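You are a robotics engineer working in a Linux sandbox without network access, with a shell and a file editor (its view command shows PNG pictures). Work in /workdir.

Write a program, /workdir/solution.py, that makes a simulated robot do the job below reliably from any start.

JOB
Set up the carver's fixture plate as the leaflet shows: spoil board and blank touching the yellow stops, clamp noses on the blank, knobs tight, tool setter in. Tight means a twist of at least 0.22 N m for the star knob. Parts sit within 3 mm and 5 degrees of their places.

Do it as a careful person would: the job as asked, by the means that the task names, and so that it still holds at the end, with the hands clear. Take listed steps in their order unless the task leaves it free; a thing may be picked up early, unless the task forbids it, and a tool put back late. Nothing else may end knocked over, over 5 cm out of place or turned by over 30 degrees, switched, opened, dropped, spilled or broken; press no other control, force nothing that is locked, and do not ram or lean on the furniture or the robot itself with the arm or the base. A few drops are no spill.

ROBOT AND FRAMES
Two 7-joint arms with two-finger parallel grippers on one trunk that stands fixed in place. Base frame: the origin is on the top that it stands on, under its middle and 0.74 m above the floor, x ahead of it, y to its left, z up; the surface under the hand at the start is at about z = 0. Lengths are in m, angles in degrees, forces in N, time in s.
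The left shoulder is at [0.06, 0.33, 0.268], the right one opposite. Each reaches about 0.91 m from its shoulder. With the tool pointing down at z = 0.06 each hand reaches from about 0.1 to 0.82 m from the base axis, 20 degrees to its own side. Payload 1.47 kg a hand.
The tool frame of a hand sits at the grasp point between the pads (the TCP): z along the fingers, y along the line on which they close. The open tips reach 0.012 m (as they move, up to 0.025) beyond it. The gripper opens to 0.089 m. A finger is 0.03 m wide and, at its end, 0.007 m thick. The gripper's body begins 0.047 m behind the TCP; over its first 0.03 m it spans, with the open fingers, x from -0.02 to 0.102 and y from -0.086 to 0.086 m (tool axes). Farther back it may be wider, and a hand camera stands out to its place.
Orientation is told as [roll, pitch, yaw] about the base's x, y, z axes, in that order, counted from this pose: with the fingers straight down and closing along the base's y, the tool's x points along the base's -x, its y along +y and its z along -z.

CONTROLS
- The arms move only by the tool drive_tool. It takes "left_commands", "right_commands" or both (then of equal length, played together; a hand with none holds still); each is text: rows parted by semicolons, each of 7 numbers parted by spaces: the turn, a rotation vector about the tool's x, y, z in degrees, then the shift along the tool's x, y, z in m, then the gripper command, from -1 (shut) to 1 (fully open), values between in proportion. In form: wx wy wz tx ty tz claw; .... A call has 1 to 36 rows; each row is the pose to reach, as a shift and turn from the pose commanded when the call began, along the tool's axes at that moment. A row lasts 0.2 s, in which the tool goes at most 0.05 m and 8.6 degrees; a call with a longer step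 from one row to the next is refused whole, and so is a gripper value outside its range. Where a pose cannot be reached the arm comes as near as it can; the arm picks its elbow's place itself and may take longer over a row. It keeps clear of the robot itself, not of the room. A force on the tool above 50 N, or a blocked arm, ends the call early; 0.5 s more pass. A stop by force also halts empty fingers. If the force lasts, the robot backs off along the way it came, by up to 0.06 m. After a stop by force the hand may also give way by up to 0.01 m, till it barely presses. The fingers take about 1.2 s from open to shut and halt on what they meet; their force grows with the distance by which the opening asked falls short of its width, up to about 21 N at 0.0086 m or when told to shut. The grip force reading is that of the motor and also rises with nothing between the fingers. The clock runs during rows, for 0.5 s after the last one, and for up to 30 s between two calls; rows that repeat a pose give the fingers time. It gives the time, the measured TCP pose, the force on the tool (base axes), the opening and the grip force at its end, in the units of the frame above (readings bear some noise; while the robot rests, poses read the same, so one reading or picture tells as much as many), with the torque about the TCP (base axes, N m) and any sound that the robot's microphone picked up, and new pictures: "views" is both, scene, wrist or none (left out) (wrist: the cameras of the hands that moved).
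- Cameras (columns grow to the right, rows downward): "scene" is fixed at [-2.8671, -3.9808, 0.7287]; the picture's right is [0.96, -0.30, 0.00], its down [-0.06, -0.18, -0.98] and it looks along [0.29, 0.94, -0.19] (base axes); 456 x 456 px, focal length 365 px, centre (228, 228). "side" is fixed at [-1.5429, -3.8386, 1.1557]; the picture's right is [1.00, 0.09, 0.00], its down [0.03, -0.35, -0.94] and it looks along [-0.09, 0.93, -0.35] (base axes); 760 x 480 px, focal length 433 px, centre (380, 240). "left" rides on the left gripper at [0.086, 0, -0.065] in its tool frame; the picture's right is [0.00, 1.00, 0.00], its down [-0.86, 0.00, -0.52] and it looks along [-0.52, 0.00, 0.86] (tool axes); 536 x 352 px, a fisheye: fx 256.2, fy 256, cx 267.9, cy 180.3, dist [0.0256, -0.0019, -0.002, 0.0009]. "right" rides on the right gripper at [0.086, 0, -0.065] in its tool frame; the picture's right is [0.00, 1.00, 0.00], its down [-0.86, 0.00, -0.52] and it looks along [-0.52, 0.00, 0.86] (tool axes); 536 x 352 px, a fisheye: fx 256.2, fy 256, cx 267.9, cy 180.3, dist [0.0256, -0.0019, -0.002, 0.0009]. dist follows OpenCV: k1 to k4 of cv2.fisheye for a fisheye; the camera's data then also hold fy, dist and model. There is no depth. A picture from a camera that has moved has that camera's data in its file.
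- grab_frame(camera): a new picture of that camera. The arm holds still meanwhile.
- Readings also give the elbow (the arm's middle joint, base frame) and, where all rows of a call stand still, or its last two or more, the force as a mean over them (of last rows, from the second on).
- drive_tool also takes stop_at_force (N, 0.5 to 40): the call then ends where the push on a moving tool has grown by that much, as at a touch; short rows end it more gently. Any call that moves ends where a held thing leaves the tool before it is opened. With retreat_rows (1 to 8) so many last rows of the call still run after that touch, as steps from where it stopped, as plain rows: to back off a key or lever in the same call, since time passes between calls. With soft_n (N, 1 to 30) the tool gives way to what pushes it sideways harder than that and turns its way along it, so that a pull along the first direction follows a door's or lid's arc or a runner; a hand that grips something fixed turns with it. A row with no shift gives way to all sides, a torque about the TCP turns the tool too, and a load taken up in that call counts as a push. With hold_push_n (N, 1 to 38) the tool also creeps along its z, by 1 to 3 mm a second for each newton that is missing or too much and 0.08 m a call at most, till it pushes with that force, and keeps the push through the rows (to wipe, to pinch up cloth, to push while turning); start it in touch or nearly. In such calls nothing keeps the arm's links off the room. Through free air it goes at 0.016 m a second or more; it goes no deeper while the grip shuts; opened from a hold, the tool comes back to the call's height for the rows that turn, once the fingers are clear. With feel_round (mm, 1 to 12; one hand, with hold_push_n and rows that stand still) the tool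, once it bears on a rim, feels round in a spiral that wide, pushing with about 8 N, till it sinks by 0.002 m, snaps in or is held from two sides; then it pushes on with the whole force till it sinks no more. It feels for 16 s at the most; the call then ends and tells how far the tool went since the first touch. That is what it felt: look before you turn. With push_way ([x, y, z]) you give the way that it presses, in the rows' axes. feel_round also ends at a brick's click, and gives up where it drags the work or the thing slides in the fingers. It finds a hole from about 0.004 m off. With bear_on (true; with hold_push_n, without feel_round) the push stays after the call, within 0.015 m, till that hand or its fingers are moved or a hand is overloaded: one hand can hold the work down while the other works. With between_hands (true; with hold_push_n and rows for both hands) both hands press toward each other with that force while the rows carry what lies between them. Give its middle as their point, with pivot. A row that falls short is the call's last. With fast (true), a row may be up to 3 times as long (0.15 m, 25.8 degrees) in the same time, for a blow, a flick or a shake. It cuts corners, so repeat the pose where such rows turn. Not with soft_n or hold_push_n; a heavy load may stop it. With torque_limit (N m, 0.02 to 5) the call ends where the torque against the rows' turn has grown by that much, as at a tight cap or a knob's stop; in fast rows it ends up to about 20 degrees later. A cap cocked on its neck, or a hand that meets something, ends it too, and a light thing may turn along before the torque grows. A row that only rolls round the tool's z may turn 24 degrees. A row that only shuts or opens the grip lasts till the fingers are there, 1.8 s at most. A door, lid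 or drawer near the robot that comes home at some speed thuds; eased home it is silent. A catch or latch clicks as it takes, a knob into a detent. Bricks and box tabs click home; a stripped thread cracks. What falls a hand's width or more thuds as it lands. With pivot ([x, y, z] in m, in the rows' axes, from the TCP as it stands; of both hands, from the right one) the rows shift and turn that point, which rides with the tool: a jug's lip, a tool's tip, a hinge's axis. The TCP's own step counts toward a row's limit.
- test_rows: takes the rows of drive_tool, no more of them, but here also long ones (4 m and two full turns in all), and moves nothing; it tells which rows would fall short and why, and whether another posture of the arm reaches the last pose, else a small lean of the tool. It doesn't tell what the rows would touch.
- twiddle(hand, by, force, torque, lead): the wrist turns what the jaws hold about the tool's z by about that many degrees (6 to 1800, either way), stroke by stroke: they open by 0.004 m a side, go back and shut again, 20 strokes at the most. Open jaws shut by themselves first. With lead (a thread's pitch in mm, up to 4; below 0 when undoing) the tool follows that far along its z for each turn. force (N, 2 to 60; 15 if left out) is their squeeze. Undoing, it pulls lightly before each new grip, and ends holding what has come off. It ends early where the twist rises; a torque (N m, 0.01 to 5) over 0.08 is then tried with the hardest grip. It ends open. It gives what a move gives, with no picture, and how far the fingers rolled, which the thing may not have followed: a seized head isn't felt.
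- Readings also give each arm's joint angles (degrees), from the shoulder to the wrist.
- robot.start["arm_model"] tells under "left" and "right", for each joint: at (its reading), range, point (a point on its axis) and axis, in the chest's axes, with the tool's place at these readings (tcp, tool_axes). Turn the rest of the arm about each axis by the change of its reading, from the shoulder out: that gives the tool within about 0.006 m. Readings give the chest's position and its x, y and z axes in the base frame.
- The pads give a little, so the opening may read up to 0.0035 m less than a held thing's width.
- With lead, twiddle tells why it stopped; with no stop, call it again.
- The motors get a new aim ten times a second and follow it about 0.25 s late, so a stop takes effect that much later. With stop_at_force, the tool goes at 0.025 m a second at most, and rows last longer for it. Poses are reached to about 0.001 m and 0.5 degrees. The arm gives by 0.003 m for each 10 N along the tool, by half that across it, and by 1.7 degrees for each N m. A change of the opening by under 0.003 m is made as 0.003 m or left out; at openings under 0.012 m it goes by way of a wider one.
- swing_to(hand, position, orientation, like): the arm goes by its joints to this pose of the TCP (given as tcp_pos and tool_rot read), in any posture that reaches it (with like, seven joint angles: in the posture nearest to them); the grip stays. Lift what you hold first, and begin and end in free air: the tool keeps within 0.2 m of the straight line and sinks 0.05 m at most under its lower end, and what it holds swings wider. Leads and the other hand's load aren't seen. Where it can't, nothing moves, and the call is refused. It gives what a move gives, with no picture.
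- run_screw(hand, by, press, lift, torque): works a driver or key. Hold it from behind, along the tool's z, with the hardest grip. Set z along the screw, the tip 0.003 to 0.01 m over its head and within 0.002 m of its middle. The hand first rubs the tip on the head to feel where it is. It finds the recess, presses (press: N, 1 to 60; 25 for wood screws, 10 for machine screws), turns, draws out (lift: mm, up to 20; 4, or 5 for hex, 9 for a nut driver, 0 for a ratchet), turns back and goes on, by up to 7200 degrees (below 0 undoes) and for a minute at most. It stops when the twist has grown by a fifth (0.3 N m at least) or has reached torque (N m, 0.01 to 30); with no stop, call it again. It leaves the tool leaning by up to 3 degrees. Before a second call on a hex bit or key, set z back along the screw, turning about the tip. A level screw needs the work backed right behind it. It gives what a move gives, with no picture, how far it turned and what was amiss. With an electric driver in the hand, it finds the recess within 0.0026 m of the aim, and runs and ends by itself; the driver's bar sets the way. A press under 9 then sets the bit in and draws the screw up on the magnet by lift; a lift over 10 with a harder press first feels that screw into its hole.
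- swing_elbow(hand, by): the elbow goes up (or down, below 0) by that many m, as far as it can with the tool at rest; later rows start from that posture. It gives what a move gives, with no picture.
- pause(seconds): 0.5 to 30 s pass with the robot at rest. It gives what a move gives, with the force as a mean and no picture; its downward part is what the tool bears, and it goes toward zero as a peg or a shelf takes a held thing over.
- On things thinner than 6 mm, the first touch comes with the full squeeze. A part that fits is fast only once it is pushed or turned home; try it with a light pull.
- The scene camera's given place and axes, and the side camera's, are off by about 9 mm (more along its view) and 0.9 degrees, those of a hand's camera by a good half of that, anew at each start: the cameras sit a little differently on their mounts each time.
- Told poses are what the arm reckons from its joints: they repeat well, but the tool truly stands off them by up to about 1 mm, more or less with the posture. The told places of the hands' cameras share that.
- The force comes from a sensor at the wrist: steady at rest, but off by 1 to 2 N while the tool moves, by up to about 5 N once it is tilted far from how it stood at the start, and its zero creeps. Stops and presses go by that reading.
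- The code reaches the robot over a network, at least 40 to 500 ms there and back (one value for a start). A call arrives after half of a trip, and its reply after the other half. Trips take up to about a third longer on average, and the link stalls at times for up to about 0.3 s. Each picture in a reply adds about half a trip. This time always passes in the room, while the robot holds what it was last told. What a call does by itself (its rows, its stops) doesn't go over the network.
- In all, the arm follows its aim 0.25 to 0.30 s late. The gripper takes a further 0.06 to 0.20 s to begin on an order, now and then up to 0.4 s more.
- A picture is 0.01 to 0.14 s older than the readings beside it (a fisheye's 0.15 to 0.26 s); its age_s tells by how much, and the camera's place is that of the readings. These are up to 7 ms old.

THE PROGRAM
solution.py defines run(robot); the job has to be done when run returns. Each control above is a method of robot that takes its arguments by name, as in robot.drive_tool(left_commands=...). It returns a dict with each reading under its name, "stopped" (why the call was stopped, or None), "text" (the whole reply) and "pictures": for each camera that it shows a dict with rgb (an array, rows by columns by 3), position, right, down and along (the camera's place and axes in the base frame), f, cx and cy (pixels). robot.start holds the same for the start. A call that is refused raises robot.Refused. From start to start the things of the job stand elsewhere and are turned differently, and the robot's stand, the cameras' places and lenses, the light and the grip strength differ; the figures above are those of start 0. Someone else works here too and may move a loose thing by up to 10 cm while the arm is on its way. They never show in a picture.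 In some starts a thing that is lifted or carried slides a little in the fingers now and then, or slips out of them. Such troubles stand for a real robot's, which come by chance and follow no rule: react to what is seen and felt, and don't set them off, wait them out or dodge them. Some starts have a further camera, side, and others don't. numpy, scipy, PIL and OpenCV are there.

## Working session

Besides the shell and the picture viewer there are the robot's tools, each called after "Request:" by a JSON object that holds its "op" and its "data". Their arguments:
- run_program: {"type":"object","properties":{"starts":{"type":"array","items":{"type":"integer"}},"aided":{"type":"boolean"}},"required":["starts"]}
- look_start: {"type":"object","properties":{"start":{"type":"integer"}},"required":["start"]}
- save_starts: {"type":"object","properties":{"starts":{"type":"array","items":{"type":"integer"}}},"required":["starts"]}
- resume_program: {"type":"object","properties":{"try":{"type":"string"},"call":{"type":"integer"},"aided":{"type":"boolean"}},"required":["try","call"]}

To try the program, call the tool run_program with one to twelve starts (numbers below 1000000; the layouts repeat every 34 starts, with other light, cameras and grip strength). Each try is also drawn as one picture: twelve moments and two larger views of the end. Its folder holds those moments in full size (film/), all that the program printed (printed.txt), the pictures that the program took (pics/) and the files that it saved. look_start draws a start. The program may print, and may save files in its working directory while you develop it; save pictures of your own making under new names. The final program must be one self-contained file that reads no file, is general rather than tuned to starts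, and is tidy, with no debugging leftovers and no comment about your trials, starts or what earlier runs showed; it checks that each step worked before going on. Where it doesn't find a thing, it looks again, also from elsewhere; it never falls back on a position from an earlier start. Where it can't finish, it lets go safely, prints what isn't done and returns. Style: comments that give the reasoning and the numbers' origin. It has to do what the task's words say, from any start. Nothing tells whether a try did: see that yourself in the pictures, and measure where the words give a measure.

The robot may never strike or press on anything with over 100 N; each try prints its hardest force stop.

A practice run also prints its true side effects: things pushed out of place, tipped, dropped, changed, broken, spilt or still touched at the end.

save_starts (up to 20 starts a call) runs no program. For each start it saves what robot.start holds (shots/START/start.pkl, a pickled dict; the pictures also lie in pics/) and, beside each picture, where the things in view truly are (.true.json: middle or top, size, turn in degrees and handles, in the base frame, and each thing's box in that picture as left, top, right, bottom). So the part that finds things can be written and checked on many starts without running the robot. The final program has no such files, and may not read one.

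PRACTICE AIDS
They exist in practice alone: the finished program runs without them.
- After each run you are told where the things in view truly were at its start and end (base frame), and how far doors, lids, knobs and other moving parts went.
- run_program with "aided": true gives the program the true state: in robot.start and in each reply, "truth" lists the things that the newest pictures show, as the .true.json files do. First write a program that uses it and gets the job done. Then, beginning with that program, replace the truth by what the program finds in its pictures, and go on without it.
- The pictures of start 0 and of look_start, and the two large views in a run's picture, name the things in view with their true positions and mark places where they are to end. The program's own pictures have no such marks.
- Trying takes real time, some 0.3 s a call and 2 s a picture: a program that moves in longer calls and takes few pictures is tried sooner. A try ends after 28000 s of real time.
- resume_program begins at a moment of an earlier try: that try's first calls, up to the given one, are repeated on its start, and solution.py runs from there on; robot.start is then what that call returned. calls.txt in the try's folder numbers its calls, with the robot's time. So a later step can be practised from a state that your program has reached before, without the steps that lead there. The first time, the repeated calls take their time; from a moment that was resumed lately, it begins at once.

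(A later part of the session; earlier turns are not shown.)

```bash
cd /workdir && cat src/f_job.py
```

```text
# ------------------------------------------------------------------------------- handling a part

# A push that counts as a touch: the force reading is off by up to 2 N while the tool moves.
TOUCH = 4.5
# At rest the reading is steady, and this push will do: both boards slide under 1.5 N.
SNUG = 2
# A push that counts as running into something on a way that should be free.
BUMP = 8
# Near a touch each row goes 1 mm: a stop acts 0.25 s late and the arm gives 0.3 mm for each N.
CREEP = 0.001
# How far a part may be off the planned grip, along and about the tool's axes: just gripped, it
# still stands at the height at which it was seen; once lifted it can slide any way along the pads.
GRIPPED = np.array([0.003, 0.0003, 0.0002, 0.005, 0.01, 0.005])
FIRM = np.array([0.0002, 0.0003, 0.0002, 0.005, 0.005, 0.005])
SLIDING = np.array([0.001, 0.0003, 0.004, 0.005, 0.1, 0.005])


class Handler:
    """Picks parts up, carries them and sets them down, with whichever arm the plan names.

    part is the one being worked on. Grasps are planned as if a knob were round; spun is the turn
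    about its axis from that to where its lobes really are.
    """

    def __init__(self, bench):
        self.bench = bench
        self.part = self.grasp = self.spun = None

    @property
    def arm(self):
        return self.bench.arm

    @property
    def holding(self):
        return self.part is not None and self.part.held is not None

    def descend(self, tool, above):
        """Come down to a little above a tool pose, ready to stop at anything in the way."""
        arm, target = self.arm, shift(above * Z) @ tool
        over = shift(max(arm.T[2, 3] - target[2, 3], 0) * Z) @ target
        if not arm.can_drive([over, tool, over]):
            raise Trouble("the arm cannot come straight down there")
        if arm.drive(line(arm.T, over, 0.01) + line(over, target, 0.005), stop_at_force=BUMP):
            raise Trouble("the hand met something on its way down")
        if norm((arm.T - target)[:3, 3]) > 0.003:
            raise Trouble("the arm fell short on its way down")

    def lower(self, tool, above, below):
        """Creep down through a tool pose until something is felt; tells how far above it that was."""
        self.arm.move(shift(-below * Z) @ tool, CREEP, shift(above * Z) @ tool, stop_at_force=TOUCH)
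        return self.arm.T[2, 3] - tool[2, 3]

    def hold(self, held):
        self.part.held, self.part.T = held, self.arm.T @ held
        self.grasp = self.grasp._replace(held=held)
        self.arm.load = apply(held, self.part.shape.corners)

    def in_hand(self, view, held, leeway, searches=(6, 4, 3, 3)):
        """The held part's pose in the tool frame as a view has it, and the misfit.

        Any change of colour counts as an edge: the hand's shadow and the glare alter the part's own.
        """
        T, misfit = fit(self.part.shape, view.tool @ held @ self.spun, [view], leeway, view.tool[:3, :3], searches, ANY)
        return inv(view.tool) @ T @ inv(self.spun), misfit

    def pick(self, part, way, grasp):
        arm, self.part, self.grasp, self.spun = self.arm, part, grasp, inv(way.tool @ grasp.held) @ part.T
        self.descend(way.tool, 0.008)
        part.views = []
        arm.move(way.tool, 2 * CREEP, shift(0.008 * Z) @ way.tool, stop_at_force=BUMP)
        if arm.T[2, 3] > way.tool[2, 3] + 0.0025:
            raise Trouble("the fingers met something beside it")
        # The pads centre the part between them; along them it stays where it was.
        expected = shift((inv(arm.T) @ way.tool)[:3, 3] * (1, 0, 1)) @ grasp.held
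        arm.set_opening(0)
        # The pads give by up to 3.5 mm, and a knob is 3 mm wider over two opposite lobes.
        if not -0.0045 < arm.opening - grasp.width < 0.0035:
            raise Trouble("the fingers did not close on it")
        view = self.bench.showing(part, arm.T @ expected, arm.picture())
        # A pose well off the expected one has to suit the edges clearly better.
        fits = [self.in_hand(view, shift(x * X) @ expected, GRIPPED) for x in (0, -0.012, -0.006, 0.006, 0.012)]
        held, misfit = min(fits, key=lambda result: result[1] + CLEARLY * (norm((result[0] - expected)[:3, 3]) > 0.004))
        seen, coloured = view.agreement(part.shape, arm.T @ held)
        dev("grip", part.shape.name, arm.side, "tilt", round(angle(way.tool[:3, 2], -Z)), "open", arm.opening, "at", part.middle, "fit", (held - expected)[:3, 3] * 1000, misfit, seen, coloured, "q", np.degrees(arm.q).round().astype(int).tolist())
        dev("   way up", misfit, self.in_hand(view, expected @ CLAMP.reversed, GRIPPED)[1] - misfit, part.T[2, :3], TRUE(part)) if part.shape is CLAMP else None
        # Rolled over onto its back a clamp looks much the same; only this picture is close enough to tell.
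        if part.shape is CLAMP and self.in_hand(view, expected @ CLAMP.reversed, GRIPPED)[1] < misfit - CLEARLY / 3:
            part.T = part.T @ CLAMP.reversed
            raise Trouble("it lies the other way up")
        if seen < 0.2:
            held = expected
        elif coloured < 0.3 or (misfit > 0.7 and seen > 0.6) or norm((held - expected)[:3, 3]) > 0.005:
            raise Trouble("it does not sit in the fingers as planned")
        part.picked.append(part.T)
        # The sighting before the grip and the one in it are about equally good.
        self.hold(blend(expected, held, 0.5 * (misfit < 0.5)))
        if arm.move(shift(0.015 * Z) @ arm.T, 0.005, stop_at_force=2 * BUMP):
            self.let_go()
        if not self.holding or arm.rise():
            raise Trouble("it did not come up with the hand")

    def has_slid(self):
        """Take up a new pose in the fingers if it suits the newest picture clearly better."""
        if self.arm.opening < self.grasp.width - 0.006:
            raise Trouble("it has slipped out of the fingers")
        view = self.arm.view()
        as_before = self.in_hand(view, self.part.held, FIRM, (3, 3))[1]
        starts = [shift([x, 0, z]) @ self.part.held for x, z in ((0, 0), (0, 0.003), (0, 0.006), (0, 0.01), (0.003, 0))]
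        held, misfit = min((self.in_hand(view, start, SLIDING) for start in starts), key=lambda result: result[1])
        dev("in hand", (held - self.part.held)[:3, 3] * 1000, np.degrees(rotation_between(self.part.held, held))[1], as_before, misfit, "SLID" * int(misfit < as_before - 0.12))
        if misfit > as_before - CLEARLY:
            return False
        self.hold(held)
        return True

    def carry(self, goals, square=False):
        """Bring the held part over the handiest goal; returns that goal and the view from there."""
        for _ in range(3):
            way = plan_delivery(self.arm, self.part.shape, self.grasp, goals,
                                self.bench.relief(without=self.part), square)
            if way is None:
                raise Trouble("there is no room to set it down as it is held")
            goal = way.tool @ self.part.held
            self.bench.send(self.arm, way.posture)
            view = self.bench.look()
            if not self.has_slid():
                return goal, view
        raise Trouble("it keeps sliding in the fingers")

    def let_go(self, slack=0.004):
        part = self.part
        part.T = self.arm.T @ part.held
        self.arm.set_opening(self.grasp.width + 2 * slack)
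        part.held, self.arm.load, part.views = None, NO_LOAD, []

    def leave(self):
        if self.arm.rise():
            raise Trouble("the hand caught on something as it rose")

    def lay_by(self):
        """Set the held part down on a bare spot, as nearly upright as the grip allows.

        If it has turned in the fingers, it may have to come down askew or just as it hangs.
        """
        arm, part, bench = self.arm, self.part, self.bench
        self.leave()
        askew = [[turn(inv(part.held)[:3, 1], a) for a in (lean, -lean)] for lean in (5, 15, 30)]
        upright, *others = attitudes(part.shape, part.picked[-1])
        for turns in (upright, askew[0], *others, *askew[1:], [TOOL_DOWN @ part.held]):
            goals = lay_bys(bench, part, turns)
            if plan_delivery(arm, part.shape, self.grasp, goals, bench.relief(without=part)):
                break
        tool = self.carry(goals)[0] @ inv(part.held)
        self.descend(tool, 0.006)
        self.lower(tool, 0.006, 0.006)
        self.let_go(0.006)
        self.leave()
        bench.digest(bench.look(), part)

    def drag(self, part, way, move):
        """Press on a part's top with the shut fingertips and slide it along."""
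        arm = way.arm
        self.bench.send(arm, way.posture, 0)
        self.descend(way.tool, 0.004)
        if self.lower(way.tool, 0.004, 0.004) > -0.0035:
            start = arm.T
            # The push needs a second to build up.
            arm.drive([start] * 5 + line(start, shift(move) @ start, 0.004), hold_push_n=TOUCH)
            part.T, part.views = shift(move) @ part.T, []
        self.leave()

    def recover(self):
        """After a mishap: put down what is still held, get clear, and look at what lies below."""
        arm, part = self.arm, self.part
        if self.holding and arm.opening > self.grasp.width - 0.006:
            return self.lay_by()
        if self.holding:
            self.bench.parts.remove(part)
            part.held, arm.load = None, NO_LOAD
        if arm.opening > arm.aim + 0.003:
            arm.set_opening(arm.opening + 0.008)
        self.leave()
        arm.set_opening(max(arm.aim, 0.04))
        self.bench.digest(self.bench.look(), part)


# --------------------------------------------------------------------------------------- the job

Step = collections.namedtuple("Step", "shape place")
# The leaflet's steps in their order, each part with its pose in the plate's frame.
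STEPS = ([Step(STOP, shift([*xy, -SPIGOT])) for xy in STOP_HOLES]
         + [Step(SPOIL, turn(Z, 90)), Step(BLANK, shift(SPOIL.height * Z) @ turn(Z, 90))]
         + [Step(POST, shift([*xy, -SPIGOT])) for xy in POST_HOLES]
         + [Step(CLAMP, shift([*xy, STACK]) @ turn(Z, 180 * (xy[0] > 0)) @ shift(-CLAMP_HOLE)) for xy in STUDS]
         + [Step(KNOB, shift([*xy, STACK + CLAMP.height])) for xy in STUDS]
         + [Step(SETTER, shift([*POCKET, -POCKET_DEPTH]))])
# How far above its place a part first meets the rim of its hole or the tip of its stud.
ENTRY = {**SUNK, CLAMP: STUD_HEIGHT - STACK, KNOB: STUD_HEIGHT - STACK - CLAMP.height}
# Offsets to try where a part does not go in: rings no further apart than the fits are loose.
SEARCH = [r * turn(Z, a)[:3, 0]
          for r, spacing in ((0, 360), (0.0012, 60), (0.0024, 36)) for a in range(0, 360, spacing)]
# The studs' pitch in mm, and a twist with a good margin over the 0.22 N m that counts as tight.
PITCH, TIGHT = 1.25, 0.3


class Job(Handler):
    def __init__(self, robot):
        super().__init__(Bench(robot))
        self.fitted = [None] * len(STEPS)

    def open_steps(self):
        return [n for n, part in enumerate(self.fitted) if part is None or part.place is None]

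    def work(self):
        """Do the first open step until none is left; a step opens again if its part is disturbed."""
        self.bench.get_bearings()
        self.bench.survey()
        tries, upset = collections.Counter(), False
        while self.open_steps():
            n = self.open_steps()[0]
            tries[n] += 1
            if tries[n] > 14:
                raise Trouble(f"the {STEPS[n].shape.name} could not be put in its place")
            try:
                if upset:
                    self.recover()
                    upset = False
                self.attempt(n, tries[n] % 3 == 0)
                for arm in self.bench.arms if n not in self.open_steps() else ():
                    arm.shunned.clear()
            except Trouble as trouble:
                print(f"{STEPS[n].shape.name}: {trouble}.")
                # Whatever the cause, another posture is worth trying next.
                self.arm.shunned.append(self.arm.tried)
                upset = True

    def attempt(self, n, afresh):
        """A board that lies nearly in its place is only pushed home, unless that has failed twice."""
        step = STEPS[n]
        for part in self.bench.loose(step.shape) if step.shape in BOARDS and not afresh else ():
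            off = cdist(apply(part.T, step.shape.corners), apply(self.bench.plate @ step.place, step.shape.corners))
            if off.min(1).max() < 0.012:
                self.part = part
                return self.finish(n)
        return self.seat(n) if self.fetch(step) else self.lay_by()

    def goals(self, step):
        spin = ROUND if step.shape is KNOB else step.shape.spin
        # A board is set down 3 mm short of the stops and then pushed up to them.
        place = shift(-0.003 * (X + Y) * (step.shape in BOARDS)) @ step.place
        return [self.bench.plate @ place @ turn(Z, a) for a in range(0, 360, spin)]

    def choose(self, step):
        """The next move as (part, way, grasp, whether it ends in the step's place).

        A part that cannot go there in one move is first stood on a bare spot; one that cannot
        be picked at all has its neighbours cleared away.
        """
        bench = self.bench
        footprint = apply(bench.plate @ step.place, step.shape.corners)
        parts = sorted(bench.loose(step.shape),
                       key=lambda part: (not bench.on_plate(part.middle), part is not self.part,
                                         part.lean > 30, part.misfit > 0.4))
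        if not parts:
            raise Trouble("none is to be seen")
        intruders = [part for part in bench.movable()
                     if beyond(footprint, apply(part.T, part.shape.skin)).min() < 0.004]
        gaps = {part: beyond(np.vstack(part.bodies), apply(parts[0].T, step.shape.skin)).min()
                for part in bench.movable() if part not in parts}
        neighbours = sorted((part for part in gaps if gaps[part] < 0.06), key=gaps.get)
        for twist, in_the_way in ((PLAIN_TWIST, []), (np.inf, neighbours)):
            for part in parts:
                if not bench.lying_on(part) and not set(intruders) - {part}:
                    plan = plan_move(bench, part, self.goals(step), twist, step.shape is KNOB, step.shape in BOARDS)
                    if plan:
                        return part, *plan, True
            for part in [*intruders, *bench.lying_on(parts[0]), *parts, *in_the_way]:
                for turns in attitudes(part.shape, part.T):
                    plan = (not bench.lying_on(part)
                            and plan_move(bench, part, lay_bys(bench, part, turns), twist, anyhow=True))
                    if plan:
                        return part, *plan, False
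        self.part = parts[0]
        plan = self.part.certain and plan_drag(bench, self.part)
        if plan:
            dev("drag", self.part.middle, plan[1])
            self.drag(self.part, *plan)
        bench.inspect(self.part)
        raise Trouble("it had to be dragged into the open" if plan else "no hand can get at it")

    def fetch(self, step):
        """Pick up the part that has to move next; tells whether it can go straight to its place."""
        bench = self.bench
        if not bench.loose(step.shape):
            bench.survey([step.shape], [] if self.part is None else [self.part.middle])
        looked_at, inspected = None, []
        for _ in range(8):
            self.part, way, grasp, direct = self.choose(step)
            # Someone may move things while the arm is on its way, so the last look is from close by.
            ready = looked_at is self.part and way.arm is self.arm and norm((way.tool - self.arm.T)[:2, 3]) < 0.03
            bench.send(way.arm, way.posture, way.opening)
            if ready:
                self.pick(self.part, way, grasp)
                return direct
            bench.digest(bench.look(), self.part)
            if self.part in bench.parts and not self.part.certain and self.part not in inspected:
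                bench.inspect(self.part)
                inspected.append(self.part)
            if self.part not in bench.parts:
                raise Trouble("it is no longer where it was")
            looked_at = self.part
        raise Trouble("it does not stay in one place")

    def seat(self, n):
        bench, part, step = self.bench, self.part, STEPS[n]
        goal, view = self.carry(self.goals(step), part.shape is KNOB)
        plate = plate_seen_from(view, bench.plate, goal[:3, 3])
        dev("plate", (plate - bench.plate)[:3, 3] * 1000)
        tool = plate @ inv(bench.plate) @ goal @ inv(part.held)
        if part.shape in BOARDS:
            self.lay_board(tool)
        elif part.shape is KNOB:
            self.screw_down(tool)
        else:
            self.insert(tool, ENTRY[part.shape])
        self.leave()
        self.finish(n)

    def finish(self, n):
        part, place = self.part, STEPS[n].place
        if part.shape in BOARDS:
            self.push_home(part, place)
        self.fitted[n], part.place, part.T = part, place, self.bench.plate @ place
        self.check(part)

    def insert(self, tool, entry):
        """Feel a pin or the setter into its hole, or a clamp over its stud."""
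        self.descend(tool, entry + 0.004)
        for offset in SEARCH:
            aim = shift(offset) @ tool
            height = self.lower(aim, entry + 0.002, 0.003)
            dev("insert", offset * 1000, (self.arm.T - tool)[:3, 3] * 1000, self.arm.force)
            if height < entry / 2:
                return self.let_go()
            self.arm.move(shift((entry + 0.003) * Z) @ aim)
        raise Trouble("it does not go in")

    def lay_board(self, tool):
        self.descend(tool, 0.005)
        height = self.lower(tool, 0.005, 0.004)
        dev("board", (self.arm.T - tool)[:3, 3] * 1000)
        if height > 0.003:
            raise Trouble("it does not come down flat")
        self.let_go()

    def push_home(self, board, place):
        """Push lengthwise, then across with the fingers apart to square the board, until a look shows it home.

        Only the very last push is firm: a board that slides along a stop under load may jump off it.
        """
        for allowed in (PLAY, 1.5 * PLAY, 2 * PLAY):
            self.push_boards(Y, 0)
            self.push_boards(X, 0.03, firmly=board.shape is BLANK)
            board.T = self.bench.plate @ place
            gap, lean = self.bench.against_stops(board, self.fitted[:len(STOP_HOLES)])
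            dev("against", gap * 1000, lean)
            if lean > 3.5:
                raise Trouble("it leans a stop over")
            if gap < allowed:
                return
        raise Trouble("it does not stay against the stops")

    def push_boards(self, direction, opening, firmly=False):
        """Push the boards up to the stops with the fingers' edges; firmly: until the stops push back.

        The stops sit loose in their holes, and a blank that stands 1 mm proud of the spoil board
        leans them over by 6 degrees. So the edges span both boards, with the tips a little ahead.
        """
        bench = self.bench
        home = apply(STEPS[3].place, SPOIL.corners) @ direction
        now = [apply(inv(bench.plate) @ part.T, part.shape.corners) @ direction for part in bench.parts
               if part.shape in BOARDS and bench.on_plate(part.middle)]
        gap = home.min() - np.min([home, *now]) + 0.006
        edge = (bench.plate @ shift((home.min() + PLAY / 2 - gap) * direction + 0.006 * Z)
                @ turn(np.cross(direction, Z), 3))
        spot = tip_reach(opening) * Z - FINGER_WIDTH / 2 * direction
        tools = [edge @ tool_pose(spot, angle(X, direction) + flip) for flip in (0, 180)]
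        options = itertools.chain(*ways(bench.arms, tools, [opening] * 2, bench.relief(), [0]))
        way = min(options, key=lambda way: way.cost + (way.arm is not self.arm), default=None)
        if way is None:
            raise Trouble("there is no room to push it up to the stops")
        arm, along = way.arm, bench.plate[:3, :3] @ direction
        bench.send(arm, way.posture, way.opening)
        self.descend(way.tool, 0)
        idle = arm.feel(0 * along)

        def short():
            return gap + (way.tool - arm.T)[:3, 3] @ along

        arm.move(shift(short() * along) @ arm.T, CREEP, stop_at_force=TOUCH)
        # A stop by force comes late, at some 10 N, so the rest is felt in small steps.
        met = False
        for _ in range(15):
            if not met and (firmly or short() > PLAY / 2):
                met = (idle - arm.feel(0.3 * CREEP * along)) @ along > SNUG
        home = short() < 2 * PLAY and (met or not firmly)
        dev("push", direction, short() * 1000, gap * 1000, met)
        arm.move(shift(-0.006 * along) @ arm.T)
        self.leave()
        if not home:
            raise Trouble("it does not meet the stops")

    def screw_down(self, tool):
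        arm, entry = self.arm, ENTRY[KNOB]
        self.descend(tool, entry + 0.004)
        height = self.lower(tool, entry + 0.004, 0.003 - entry)
        dev("knob on stud", (arm.T - tool)[:3, 3] * 1000, arm.force)
        if abs(height - entry) > 0.0025:
            raise Trouble("it does not meet the stud's tip")
        rolled, travel = 0, 360e3 * entry / PITCH
        while rolled < 1.5 * travel:
            stopped = arm.call("twiddle", hand=arm.side, by=900, lead=PITCH, torque=TIGHT)
            rolled += arm.reply["fingers rolled"]
            dev("twiddle", (arm.T - tool)[:3, 3] * 1000, rolled, stopped, np.degrees(arm.q).round().astype(int).tolist())
            # One rise of the twist may be a jolt; it counts when a fresh grip meets it again at once.
            if stopped and arm.reply["fingers rolled"] < 15:
                break
        self.let_go()
        if "torque asked" not in (stopped or ""):
            raise Trouble("it does not get tight")
        if rolled < 0.85 * travel:
            raise Trouble("it got tight before it was down on the clamp")

    def check(self, newest):
        """Look over the fitted parts; one that two views show astray counts as loose again."""
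        bench = self.bench
        if self.arm.aim < 0.04:
            self.arm.set_opening(0.04)
        views = [bench.look()]
        # A knob that has got tight on its stud can be nowhere else.
        for part in [part for part in self.fitted
                     if part is not None and part.place is not None and part.shape is not KNOB]:
            verdict, T = bench.astray(part, views[-1])
            verdicts = [verdict]
            while (len(verdicts) < 4 and False not in verdicts and verdicts.count(True) < 2
                   and (part is newest or True in verdicts)):
                views.append(bench.look_at(part.middle, 0.2, unlike=views[-2:]))
                verdict, T = bench.astray(part, views[-1])
                verdicts.append(verdict)
            if verdicts.count(True) >= 2:
                print(f"The {part.shape.name} is not in its place.")
                part.place, part.T = None, T
        bench.digest(views[-1])

    def stand_down(self):
        """Put down what is still held, take both hands clear, and tell what is left undone."""
        for action in [self.recover] * 2 * bool(self.open_steps()) + [arm.retire for arm in self.bench.arms]:
            try:
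                action()
            except Trouble as trouble:
                print(f"While standing down: {trouble}.")
        undone = [STEPS[n].shape.name for n in self.open_steps()]
        print("Not done: " + ", ".join(undone) + "." if undone else "The fixture is set up.")


def run(robot):
    job = Job(robot)
    try:
        job.work()
    except Trouble as trouble:
        print(f"Giving up: {trouble}.")
    job.stand_down()
```

```bash
cd /workdir && cat src/c_motion.py
```

```text
# --------------------------------------------------------------------------------------- moving

# Apart from the leaflet, the highest thing is a knob set on its stud's tip, at 0.086 m.
CLUTTER = 0.09
HOVER = CLUTTER + 0.015
# Air to leave round the arm's links, which settle up to 0.01 m off the planned posture, and round
# the hand and the robot's own parts, whose places are known better. On its way it takes more.
AIR, CLOSE_AIR, WAY_AIR = 0.016, 0.006, 0.028
# How much of that air may be gone once the arm has settled.
SETTLING = 0.0055
# swing_to wants this much more than drive_tool toward the mast and the other arm.
SWING_AIR = 0.01
# The robot's own guard zones have their margin built in; rows may still land 1 mm off.
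GUARD_AIR = 0.002
# Joint travel left unused: elbow and wrist never pass through straight, where the arm's way is
# hard to foresee, and near the last joint's limit drive_tool would swing the elbow out instead.
JOINT_RESERVE = np.radians([(8, 8), (8, 8), (8, 8), (35, 6), (6, 6), (103, 35), (22, 22)])
# With the upper arm twisted further than this (radians), swing_to often finds no way on.
PLAIN_TWIST = 1.5
# An idle arm waits folded high over its own shoulder, where the other can pass under it.
REST = np.radians([0, -30, 0, 70, 0, 125, 0])
# A joint's weight in the length of a way: the first ones move the most.
JOINT_WEIGHTS = np.array([1, 1, 0.8, 0.8, 0.5, 0.5, 0.3])
# The right arm's links as balls, sized from the other hand's pictures; the left is its mirror image.
# Each is (joint that carries it, x, y, z from the shoulder with all joints at zero, radius).
LINK_BALLS = np.array([
    (0, 0, 0, 0, 0.066), (1, 0, 0.073, 0, 0.062), (1, 0, 0.073, 0.06, 0.06), (1, 0, 0.071, 0.113, 0.06),
    (1, 0, 0, 0.13, 0.057), (2, 0, 0, 0.19, 0.056), (2, 0.005, 0.012, 0.255, 0.057), (2, 0.052, 0.035, 0.293, 0.057),
    (3, 0.052, -0.02, 0.293, 0.056), (3, 0.052, -0.075, 0.293, 0.059), (3, 0.014, -0.075, 0.335, 0.058),
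    (3, -0.025, -0.063, 0.375, 0.058), (3, -0.025, 0, 0.385, 0.056), (3, -0.025, 0, 0.44, 0.056),
    (4, -0.025, 0, 0.49, 0.055), (4, -0.025, -0.035, 0.54, 0.048), (4, -0.025, -0.054, 0.59, 0.047),
    (4, -0.025, -0.048, 0.637, 0.052), (5, -0.025, 0.016, 0.636, 0.054), (5, -0.065, 0, 0.636, 0.052),
    (6, -0.101, 0, 0.64, 0.056), (6, -0.101, 0, 0.707, 0.052)])


def hand_balls(opening):
    """The gripper and its camera as (x, y, z, radius) in the tool frame."""
    w, tip = opening / 2, tip_reach(opening)
    pairs = [(0, w + 0.005, tip - 0.014, 0.019), (0, w + 0.012, tip - 0.046, 0.022),
             (0, min(w + 0.022, 0.06), tip - 0.08, 0.03), (0.003, 0.028, -0.075, 0.037), (0, 0.022, -0.122, 0.045)]
    single = [(-0.04, 0, -0.1, 0.03), (0.058, 0, -0.107, 0.026), (0.092, 0, -0.081, 0.029)]
    return np.array(pairs + [(x, -y, z, r) for x, y, z, r in pairs] + single)


def ball_gap(points, balls):
    """How far each point lies outside the nearest of some balls."""
    return (cdist(points.reshape(-1, 3), balls[:, :3]) - balls[:, 3]).min(1).reshape(points.shape[:-1])


def apply_each(poses, points):
    return (poses[..., :3, :3] @ points[..., None])[..., 0] + poses[..., :3, 3]


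def carry(tools, points):
    """Points of the tool frame in the base frame, for each of many tool poses."""
    return points @ tools[:, :3, :3].transpose(0, 2, 1) + tools[:, None, :3, 3]


class Room:
    """What the arms keep clear of. The bench stands in a corner, with walls left and ahead.

    Until they are seen, the walls count as close and the leaflet as standing anywhere.
    """

    def __init__(self):
        self.left, self.front = 0.48, 0.66
        self.leaflet = None

    @property
    def floor(self):
        return LEAFLET_BODY[:, 2].max() + 0.01 if self.leaflet is None else CLUTTER

    def gap(self, points):
        # The bench is 1.2 m wide; on the next one, nothing tall stands within 0.22 m of it.
        gaps = [self.left - points[..., 1], self.front - points[..., 0], points[..., 1] - self.left + 1.42]
        if self.leaflet is not None:
            local = apply(inv(self.leaflet), points)
            gaps.append((local @ LEAFLET_FACES[:, :3].T + LEAFLET_FACES[:, 3]).max(-1))
        return np.min(gaps, 0)


class Chain:
    """An arm's kinematics, for many postures (radians) at once."""

    def __init__(self, start, side):
        model = start["arm_model"][side]
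        chest = pose(Rotation.from_matrix(np.transpose(start["chest axes"])).as_matrix(), start["chest position"])
        self.told = np.radians(model["at"])
        self.limits = np.radians(model["range"]) + JOINT_RESERVE * (1, -1)
        self.points = apply(chest, model["point"])
        self.axes = unit(np.array(model["axis"]) @ chest[:3, :3].T)
        self.tool = chest @ pose(Rotation.from_matrix(np.transpose(model["tool_axes"])).as_matrix(), model["tcp"])
        self.shoulder = self.points[0]
        self.column = COLUMN + (*self.shoulder[:2], 0, 0)
        self.handed = np.sign(self.axes[0, 2])
        self.carriers = LINK_BALLS[:, 0].astype(int)
        upright = self.shoulder + LINK_BALLS[:, 1:4] * (1, self.handed, 1)
        self.middles = apply_each(inv(self.moves(np.zeros((1, 7)))[0, self.carriers]), upright)

    def moves(self, q):
        """How each link has moved from the posture for which the model was told."""
        K = np.cross(np.eye(3), self.axes[:, None])
        change = (q - self.told)[..., None, None]
        moves = np.tile(np.eye(4), (len(q), 7, 1, 1))
        moves[..., :3, :3] += np.sin(change) * K + (1 - np.cos(change)) * (K @ K)
        moves[..., :3, 3] = self.points - apply_each(moves, self.points)
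        for joint in range(1, 7):
            moves[:, joint] = moves[:, joint - 1] @ moves[:, joint]
        return moves

    def forward(self, q):
        """The tool poses, and a point on and the direction of each joint's axis."""
        moves = self.moves(q)
        points = apply_each(moves, self.points)
        return moves[:, 6] @ self.tool, points, apply_each(moves, self.points + self.axes) - points

    def solve(self, targets, q):
        """The postures nearest to q that reach the targets, as drive_tool picks them, and which do."""
        q, todo = q.copy(), np.arange(len(q))
        for _ in range(25):
            tools, points, axes = self.forward(q[todo])
            turns = Rotation.from_matrix(targets[todo, :3, :3] @ tools[:, :3, :3].transpose(0, 2, 1)).as_rotvec()
            error = np.hstack([targets[todo, :3, 3] - tools[:, :3, 3], 0.3 * turns])
            J = np.concatenate([np.cross(axes, tools[:, None, :3, 3] - points), 0.3 * axes], 2)
            step = (J @ np.linalg.solve(J.transpose(0, 2, 1) @ J + 2e-4 * np.eye(6), error[..., None]))[..., 0]
            q[todo] += step / np.maximum(1, abs(step).max(1, keepdims=True) / 0.35)
            todo = todo[abs(error).max(1) > 2e-4]
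            if not len(todo):
                break
        return q, ~np.isin(np.arange(len(q)), todo)

    def postures(self, targets):
        """All postures for each target, with the number of the target that each one reaches.

        With the last joint given, the wrist's place is known; that fixes the elbow's bend, and the
        rest follows in closed form, twice for the wrist and twice again for the shoulder.
        """
        def about(axis, angles):
            return Rotation.from_rotvec(np.outer(angles, axis)).as_matrix()

        def seen_from(R, v):
            return (v[..., None, :] @ R)[:, 0]

        (tool,), (points,), _ = self.forward(np.zeros((1, 7)))
        upper, fore, hand = np.diff([points[1], points[3], points[5], tool[:3, 3]], axis=0)
        choices = itertools.product(range(len(targets)), np.linspace(*self.limits[6], 42)[1:-1], (1, -1))
        which, q7, branch = np.array(list(choices)).T
        which, twist = which.astype(int), self.handed * Z
        R6 = targets[which, :3, :3] @ tool[:3, :3].T @ about(twist, -q7)
        wrist = targets[which, :3, 3] - R6 @ hand - self.shoulder
        bend = ((wrist ** 2).sum(1) - upper @ upper - fore @ fore) / (2 * norm(upper) * norm(fore))
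        q4 = np.radians(angle(upper, fore)) + np.arccos(np.clip(bend, -1, 1))
        in4, in6 = seen_from(about(Y, q4), upper) + fore, seen_from(R6, wrist)
        lean = in4[:, 2] / np.hypot(in6[:, 0], in6[:, 2])
        q6 = np.arctan2(-in6[:, 0], in6[:, 2]) + branch * np.arccos(np.clip(lean, -1, 1))
        R5 = R6 @ about(Y, -q6)
        in5 = seen_from(R5, wrist) * np.sign(in4[:, :1])
        q5 = self.handed * np.arctan2(-in5[:, 1], in5[:, 0])
        R3 = R5 @ about(twist, -q5) @ about(Y, -q4)
        q1, q3 = self.handed * np.arctan2([R3[:, 1, 2], R3[:, 2, 1]], [R3[:, 0, 2], -R3[:, 2, 0]])
        q = np.c_[q1, np.arccos(np.clip(R3[:, 2, 2], -1, 1)), q3, q4, q5, q6, q7]
        q = np.vstack([q, q * (1, -1, 1, 1, 1, 1, 1) + (np.pi, 0, np.pi, 0, 0, 0, 0)])
        q = (q + np.pi) % (2 * np.pi) - np.pi
        keep = np.tile((abs(bend) < 1) & (abs(lean) < 1), 2) & self.allows(q)
        return q[keep], np.tile(which, 2)[keep]

    def guard_gap(self, points):
        """How far points lie outside the zone round this arm's column that the robot keeps its hands out of.

        By test_rows it is 0.068 m in radius, and set forward by 17 mm at the foot and 7 mm higher up.
        """
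        x, y, z = np.moveaxis(points - self.shoulder * (1, 1, 0), -1, 0)
        return np.hypot(x - np.where(z < 0.095, 0.017, 0.007), y) - 0.068 + np.maximum(z - 0.19, 0)

    def allows(self, q):
        return ((q > self.limits[:, 0]) & (q < self.limits[:, 1])).all(1)

    def balls(self, q, hand):
        """The tool poses, and the middles and radii of the links' balls followed by the hand's."""
        moves = self.moves(q)
        tools = moves[:, 6] @ self.tool
        middles = np.concatenate([apply_each(moves[:, self.carriers], self.middles), carry(tools, hand[:, :3])], 1)
        return tools, middles, np.r_[LINK_BALLS[:, 4], hand[:, 3]]


class Arm:
    """One arm with its hand and camera. load: the held part's corners in the tool frame."""

    def __init__(self, robot, side, room):
        self.robot, self.side, self.room = robot, side, room
        self.chain = Chain(robot.start, side)
        self.other = None
        self.mount, self.plate = CAMERA_MOUNT, None
        self.tint = bench_tint(np.asarray(robot.start["pictures"][side]["rgb"]))
        self.aim, self.load = FULL_OPENING, NO_LOAD
        self.tried, self.shunned = self.chain.told, []
        self.trail = collections.deque(maxlen=12)
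        self.dice = np.random.default_rng(0)
        self.read(robot.start)

    def read(self, reply):
        rotation = Rotation.from_euler("xyz", reply[self.side + "_tool_rot"], degrees=True).as_matrix()
        self.T = pose(rotation, reply[self.side + "_tcp_pos"]) @ TOOL_DOWN
        self.q = np.radians(reply[self.side + "_joint angles"])
        self.opening = reply[self.side + "_opening"]
        self.force = np.array(reply[self.side + "_force"])
        self.reply = reply

    def call(self, control, **arguments):
        """Use one of the robot's controls; tells why it was stopped, if it was."""
        try:
            self.read(getattr(self.robot, control)(**arguments))
        except self.robot.Refused as refusal:
            raise Trouble(f"{control} was refused: {refusal}") from None
        return self.reply["stopped"]

    def rows(self, poses):
        """Rows count from the measured pose, so the servo's steady error cancels out."""
        steps = [inv(self.T) @ T for T in poses]
        rows = [(*Rotation.from_matrix(step[:3, :3]).as_rotvec(degrees=True), *step[:3, 3],
                 2 * self.aim / FULL_OPENING - 1) for step in steps]
        return {self.side + "_commands": "; ".join(" ".join(f"{value:.5f}" for value in row) for row in rows)}

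    def foreseen(self, poses):
        """The postures in which drive_tool would go through poses, beginning with the present one."""
        return np.vstack(list(itertools.accumulate(poses, lambda q, T: self.chain.solve(T[None], q)[0],
                                                   initial=self.q[None])))

    def can_drive(self, poses):
        """Whether the robot finds that it can reach poses, and the arm would stay clear of the room in them."""
        air = self.clearance(self.foreseen(poses), self.opening, self.load, self.other.q, aloft=False)
        return air.min() > AIR - SETTLING and "fall short" not in self.robot.test_rows(**self.rows(poses))["text"]

    def drive(self, poses, views="none", **options):
        """Go through poses, one a row."""
        for first in range(0, len(poses), 36):
            stopped = self.call("drive_tool", **self.rows(poses[first:first + 36]), views=views, **options)
            if stopped:
                return stopped
        return None

    def move(self, target, step=0.04, start=None, **options):
        """Go straight to a pose; start: where the line begins, if the tool stands a little off it."""
        return self.drive(line(self.T if start is None else start, target, step), **options)

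    def feel(self, step):
        """Take a small step and tell the force on the tool once it rests.

        The pose's error is left alone: making up for it reverses joints, which jolts the tips by 2 mm.
        """
        self.drive([shift(step) @ self.T] * 4)
        return np.array(self.reply.get(self.side + "_mean force", self.force))

    def set_opening(self, opening):
        self.aim = float(np.clip(opening, 0, FULL_OPENING))
        self.drive([self.T] * 2)

    def picture(self):
        """Two still rows first, because a picture is up to 0.26 s older than the readings."""
        self.drive([self.T] * 2, views="wrist")
        if self.side not in self.reply["pictures"]:
            self.call("grab_frame", camera=self.side)
        return self.view()

    def view(self):
        view = View(self.reply["pictures"][self.side], self.side, self.T, self.mount, self.tint)
        view.clear &= ~view.cover([apply(self.T, box(*size)) for size in hand_boxes(self.opening)[:9]], 2)
        return view

    def clearance(self, q, opening, load, other_q, aloft=True):
        """The least air round the arm in each posture; aloft: also under the hand and its load."""
        hand = hand_balls(opening)
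        if len(load):
            # Five balls along the load's longest extent.
            middle = load.mean(0)
            along = np.linalg.svd(load - middle, full_matrices=False)[2][0]
            reach = (load - middle) @ along
            girth = norm(load - middle - np.outer(reach, along), axis=1).max()
            spots = middle + np.outer(np.linspace(-1, 1, 5) * max(abs(reach).max() - girth / 2, 0), along)
            hand = np.vstack([hand, np.c_[spots, np.full(5, girth)]])
        tools, middles, radii = self.chain.balls(q, hand)
        _, theirs, their_radii = self.other.chain.balls(other_q[None], hand_balls(FULL_OPENING))
        robot = np.vstack([MAST, self.other.chain.column, np.c_[theirs[0], their_radii]])
        # Links can meet only if three or more joints lie between them.
        carriers = np.r_[self.chain.carriers, np.full(len(hand), 7)]
        near, far = np.nonzero(carriers[:, None] + 3 <= carriers)
        apart = [ball_gap(middles, robot) - radii - SWING_AIR * aloft,
                 (ball_gap(middles, self.chain.column) - radii)[:, carriers > 2],
                 norm(middles[:, near] - middles[:, far], axis=2) - radii[near] - radii[far]]
        shell = carry(tools, np.vstack([hand_shell(round(opening, 2)), load]))
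        gaps = [gap + AIR - CLOSE_AIR for gap in (*apart, self.room.gap(shell))]
        gaps += [arm.chain.guard_gap(shell[:, :len(shell[0]) - len(load)]) + AIR - GUARD_AIR
                 for arm in (self, self.other)]
        gaps += [(self.room.gap(middles) - radii)[:, (carriers > 0) & (carriers < 7)],
                 (middles[..., 2] - radii - self.room.floor + WAY_AIR)[:, (carriers > 1) & (carriers < 6)]]
        if aloft:
            gaps.append(shell[..., 2] - self.room.floor + WAY_AIR)
        return np.min([gap.reshape(len(q), -1).min(1) for gap in gaps], 0)

    def reach(self, tools, opening, load=NO_LOAD):
        """For each tool pose, the best posture to come straight down on it from, and its cost.

        The cost is infinite where there is none. The other arm is taken to be at rest.
        """
        tools = np.array(tools)
        best, costs = np.zeros((len(tools), 7)), np.full(len(tools), np.inf)
        lifts = np.maximum(HOVER - carry(tools, np.vstack([hand_corners(opening), load]))[..., 2].min(1), 0)
        q, which = self.chain.postures(tools)
        # Prefer a plain posture near the present one, not stretched, with the last joint well in range.
        cost = (0.12 * norm((q - self.q) * JOINT_WEIGHTS, axis=1) + 0.25 * abs(q[:, 2]) + 0.25 * abs(q[:, 4])
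                + 0.4 * ramp(abs(q[:, 6]), 2.0, 2.7) + 0.5 * ramp(q[:, 3], 0.9, 0.5) + (abs(q[:, 2]) > PLAIN_TWIST))
        # Each target's postures are tried from the cheapest on, four at a time.
        order = np.lexsort((cost, which))
        rank = np.arange(len(q)) - np.searchsorted(which[order], which[order])
        for batch in range(12):
            trying = order[(rank // 4 == batch) & (cost[order] < costs[which[order]])]
            posture, air = q[trying], np.full(len(trying), np.inf)
            for share in (0, 0.5, 1):
                if len(trying):
                    raised = tools[which[trying]]
                    raised[:, 2, 3] += share * lifts[which[trying]]
                    posture, reached = self.chain.solve(raised, posture)
                    air = np.minimum(air, self.clearance(posture, opening, load, REST, aloft=share == 1))
                    keep = reached & self.chain.allows(posture) & (air > AIR)
                    trying, posture, air = trying[keep], posture[keep], air[keep]
            # A posture in which things went wrong costs more, and is given up after the third time.
            mishaps = ramp(cdist(posture, np.reshape(self.shunned, (-1, 7))), 0.5, 0.2).sum(1)
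            totals = cost[trying] + 0.6 * ramp(air, WAY_AIR, AIR) + np.where(mishaps < 2.5, mishaps, np.inf)
            for n, above, total in zip(which[trying], posture, totals):
                if total < costs[n]:
                    best[n], costs[n] = above, total
        return best, costs

    def route(self, goal):
        """Postures that lead to the goal by straight joint moves, from a lazily checked road map."""
        def air(q):
            return self.clearance(q, self.opening, self.load, self.other.q)

        def tilt(q):
            return np.degrees(np.arccos(np.clip(-self.chain.forward(q)[0][:, 2, 2], -1, 1)))

        def free(q):
            """Near the ends, which may be tight, less air has to do."""
            needed = (at_ends - 0.003 + 0.025 * cdist(q * JOINT_WEIGHTS, nodes[:2] * JOINT_WEIGHTS)).min(1)
            return (air(q) > np.minimum(needed, WAY_AIR)) & (tilt(q) < most_tilt) & (abs(q[:, 2]) < most_twist)

        nodes, verdicts = np.array([self.q, goal]), {}
        # swing_to keeps to the posture asked for only while the tool points more or less down.
        at_ends, most_tilt = air(nodes), max(45, tilt(nodes).max() + 5)
        most_twist = max(PLAIN_TWIST, *abs(nodes[:, 2])) + 0.3
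        for spread in (None, 0, 0.25, 0.5, 0.9, 0.5):
            if spread is not None:
                q = np.linspace(self.q, goal, 7).repeat(8, 0) + self.dice.normal(0, spread, (56, 7))
                raised = self.chain.forward(q)[0]
                raised[:, 2, 3] += np.tile(np.linspace(0.02, 0.23, 8), 7)
                raised[:, :3, :3] = Rotation.from_rotvec(np.cross(Z, raised[:, :3, 2])).as_matrix() @ raised[:, :3, :3]
                # Out of an awkward posture, the way it came is the likeliest way.
                q = np.vstack([self.chain.solve(raised, q)[0], *(self.trail if spread == 0.25 else ())])
                nodes = np.vstack([nodes, q[self.chain.allows(q) & free(q)]])
            # Every further leg costs a halt; a length of zero means that there is no leg.
            lengths = cdist(nodes * JOINT_WEIGHTS, nodes * JOINT_WEIGHTS) + 0.3
            for _ in range(2 * len(nodes)):
                for leg in [leg for leg, fine in verdicts.items() if not fine]:
                    lengths[leg] = 0
                before = dijkstra(lengths, indices=0, return_predecessors=True)[1]
                way = [1]
                while way[0] > 0:
                    way.insert(0, before[way[0]])
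                if way[0] < 0:
                    break
                for a, b in zip(way, way[1:]):
                    if (a, b) not in verdicts:
                        steps = 3 + int(norm((nodes[a] - nodes[b]) * JOINT_WEIGHTS) / 0.04)
                        verdicts[a, b] = free(np.linspace(nodes[a], nodes[b], steps)).all()
                if all(verdicts[leg] for leg in zip(way, way[1:])):
                    return nodes[way[1:]]
        raise Trouble(f"the {self.side} arm finds no free way")

    def rise(self):
        """Go straight up until the hand and its load are above everything on the bench.

        If the robot's guard holds it down, it first backs out the way the fingers point.
        """
        for back in (0, 0.008, 0.016, 0.016):
            short = HOVER - apply(self.T, np.vstack([hand_corners(self.opening), self.load]))[:, 2].min()
            if short < 0.008:
                return None
            start = self.T @ shift(-back * Z)
            stopped = self.drive([start] * bool(back) + line(start, shift(short * Z) @ start, 0.025))
            if stopped:
                return stopped
        return "it cannot rise"

    def off(self, q):
        """How far the arm stands off a posture, from the elbow on: a plumb upper arm may turn on the spot."""
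        here, there = self.chain.balls(np.array([self.q, q]), hand_balls(self.opening))[1]
        return norm(here - there, axis=1)[np.flatnonzero(self.chain.carriers > 1)[0]:].max()

    def legs(self, start, end):
        """swing_to moves all joints evenly unless the tool strays 0.2 m or sinks 0.05 m; such legs are halved."""
        path = self.chain.forward(np.linspace(start, end, 15))[0][:, :3, 3]
        if (norm(path - np.linspace(path[0], path[-1], 15), axis=1).max() < 0.15
                and path[:, 2].min() > path[[0, -1], 2].min() - 0.03):
            return [end]
        return self.legs(start, (start + end) / 2) + self.legs((start + end) / 2, end)

    def swing(self, q):
        self.trail.append(self.q)
        tools = self.chain.forward(np.linspace(self.q, q, 15))[0]
        angles = Rotation.from_matrix((tools[-1] @ TOOL_DOWN)[:3, :3]).as_euler("xyz", degrees=True)
        try:
            return self.call("swing_to", hand=self.side, position=tools[-1, :3, 3].tolist(),
                             orientation=angles.tolist(), like=np.degrees(q).tolist())
        except Trouble:
            # drive_tool can follow the same way, if the postures that it will pick are free too.
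            rows = [T for a, b in zip(tools, tools[1:]) for T in line(a, b, 0.03)]
            postures = self.foreseen(rows)
            air = self.clearance(postures, self.opening, self.load, self.other.q)
            if air.min() < min(air[0] - 0.003, AIR) or not self.chain.allows(postures[-1:]):
                raise
            return self.drive(rows)

    def travel(self, goal):
        """Go to a posture above the bench's clutter; the way is planned anew if a leg ends off its posture."""
        self.tried = goal
        stopped = self.rise()
        for _ in range(4 * (not stopped and abs(goal - self.q).max() > 0.01)):
            for q in [q for leg in itertools.pairwise([self.q, *self.route(goal)]) for q in self.legs(*leg)]:
                stopped = self.swing(q)
                if stopped or self.off(q) > 0.025 or abs(self.q - q).max() > 0.3:
                    break
            if stopped or self.off(goal) < 0.025:
                break
        if stopped:
            raise Trouble(f"the {self.side} arm was stopped on its way: {stopped}")
        if norm((self.chain.forward(goal[None])[0][0] - self.T)[:3, 3]) > 0.02:
            raise Trouble(f"the {self.side} arm does not get there")

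    def retire(self):
        if abs(self.q - REST).max() > 0.15:
            self.travel(REST)


def line(start, end, step):
    """Poses from start to end, at most step and 7 degrees apart."""
    count = int(max(norm(end[:3, 3] - start[:3, 3]) / step, np.degrees(norm(rotation_between(start, end))) / 7)) + 1
    return [blend(start, end, (n + 1) / count) for n in range(count)]


class Relief:
    """The heights of things on the bench on a 1 mm grid, widened by each of several margins."""
    CORNER = np.array([-0.15, -0.85])
    MARGINS = (1, 2, 3, 5, 8, 12)

    def __init__(self, bodies):
        # Heights are stored in half millimetres.
        self.height = np.zeros((1700, 1000), np.uint8)
        for corners in sorted(bodies, key=lambda corners: corners[:, 2].max()):
            rim = cv2.convexHull(np.round((corners[:, :2] - self.CORNER) * 8000).astype(np.int32))
            cv2.fillConvexPoly(self.height, rim, min(round(corners[:, 2].max() * 2000), 255), shift=3)
        self.widened = np.stack([cv2.dilate(self.height, disc(margin)) for margin in self.MARGINS], 2)

    def cells(self, points):
        cells = np.clip(np.round((points[..., :2] - self.CORNER) * 1000).astype(int), 0, (999, 1699))
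        return cells[..., 1], cells[..., 0]

    def margin(self, points):
        """The widest margin (m) with which points can come straight down to where they are."""
        points = points[points[:, 2] < CLUTTER + 0.005]
        fits = (self.widened[self.cells(points)] / 2000 + 0.0008 < points[:, 2:]).all(0)
        return max(np.compress(fits, self.MARGINS), default=0) / 1000
```

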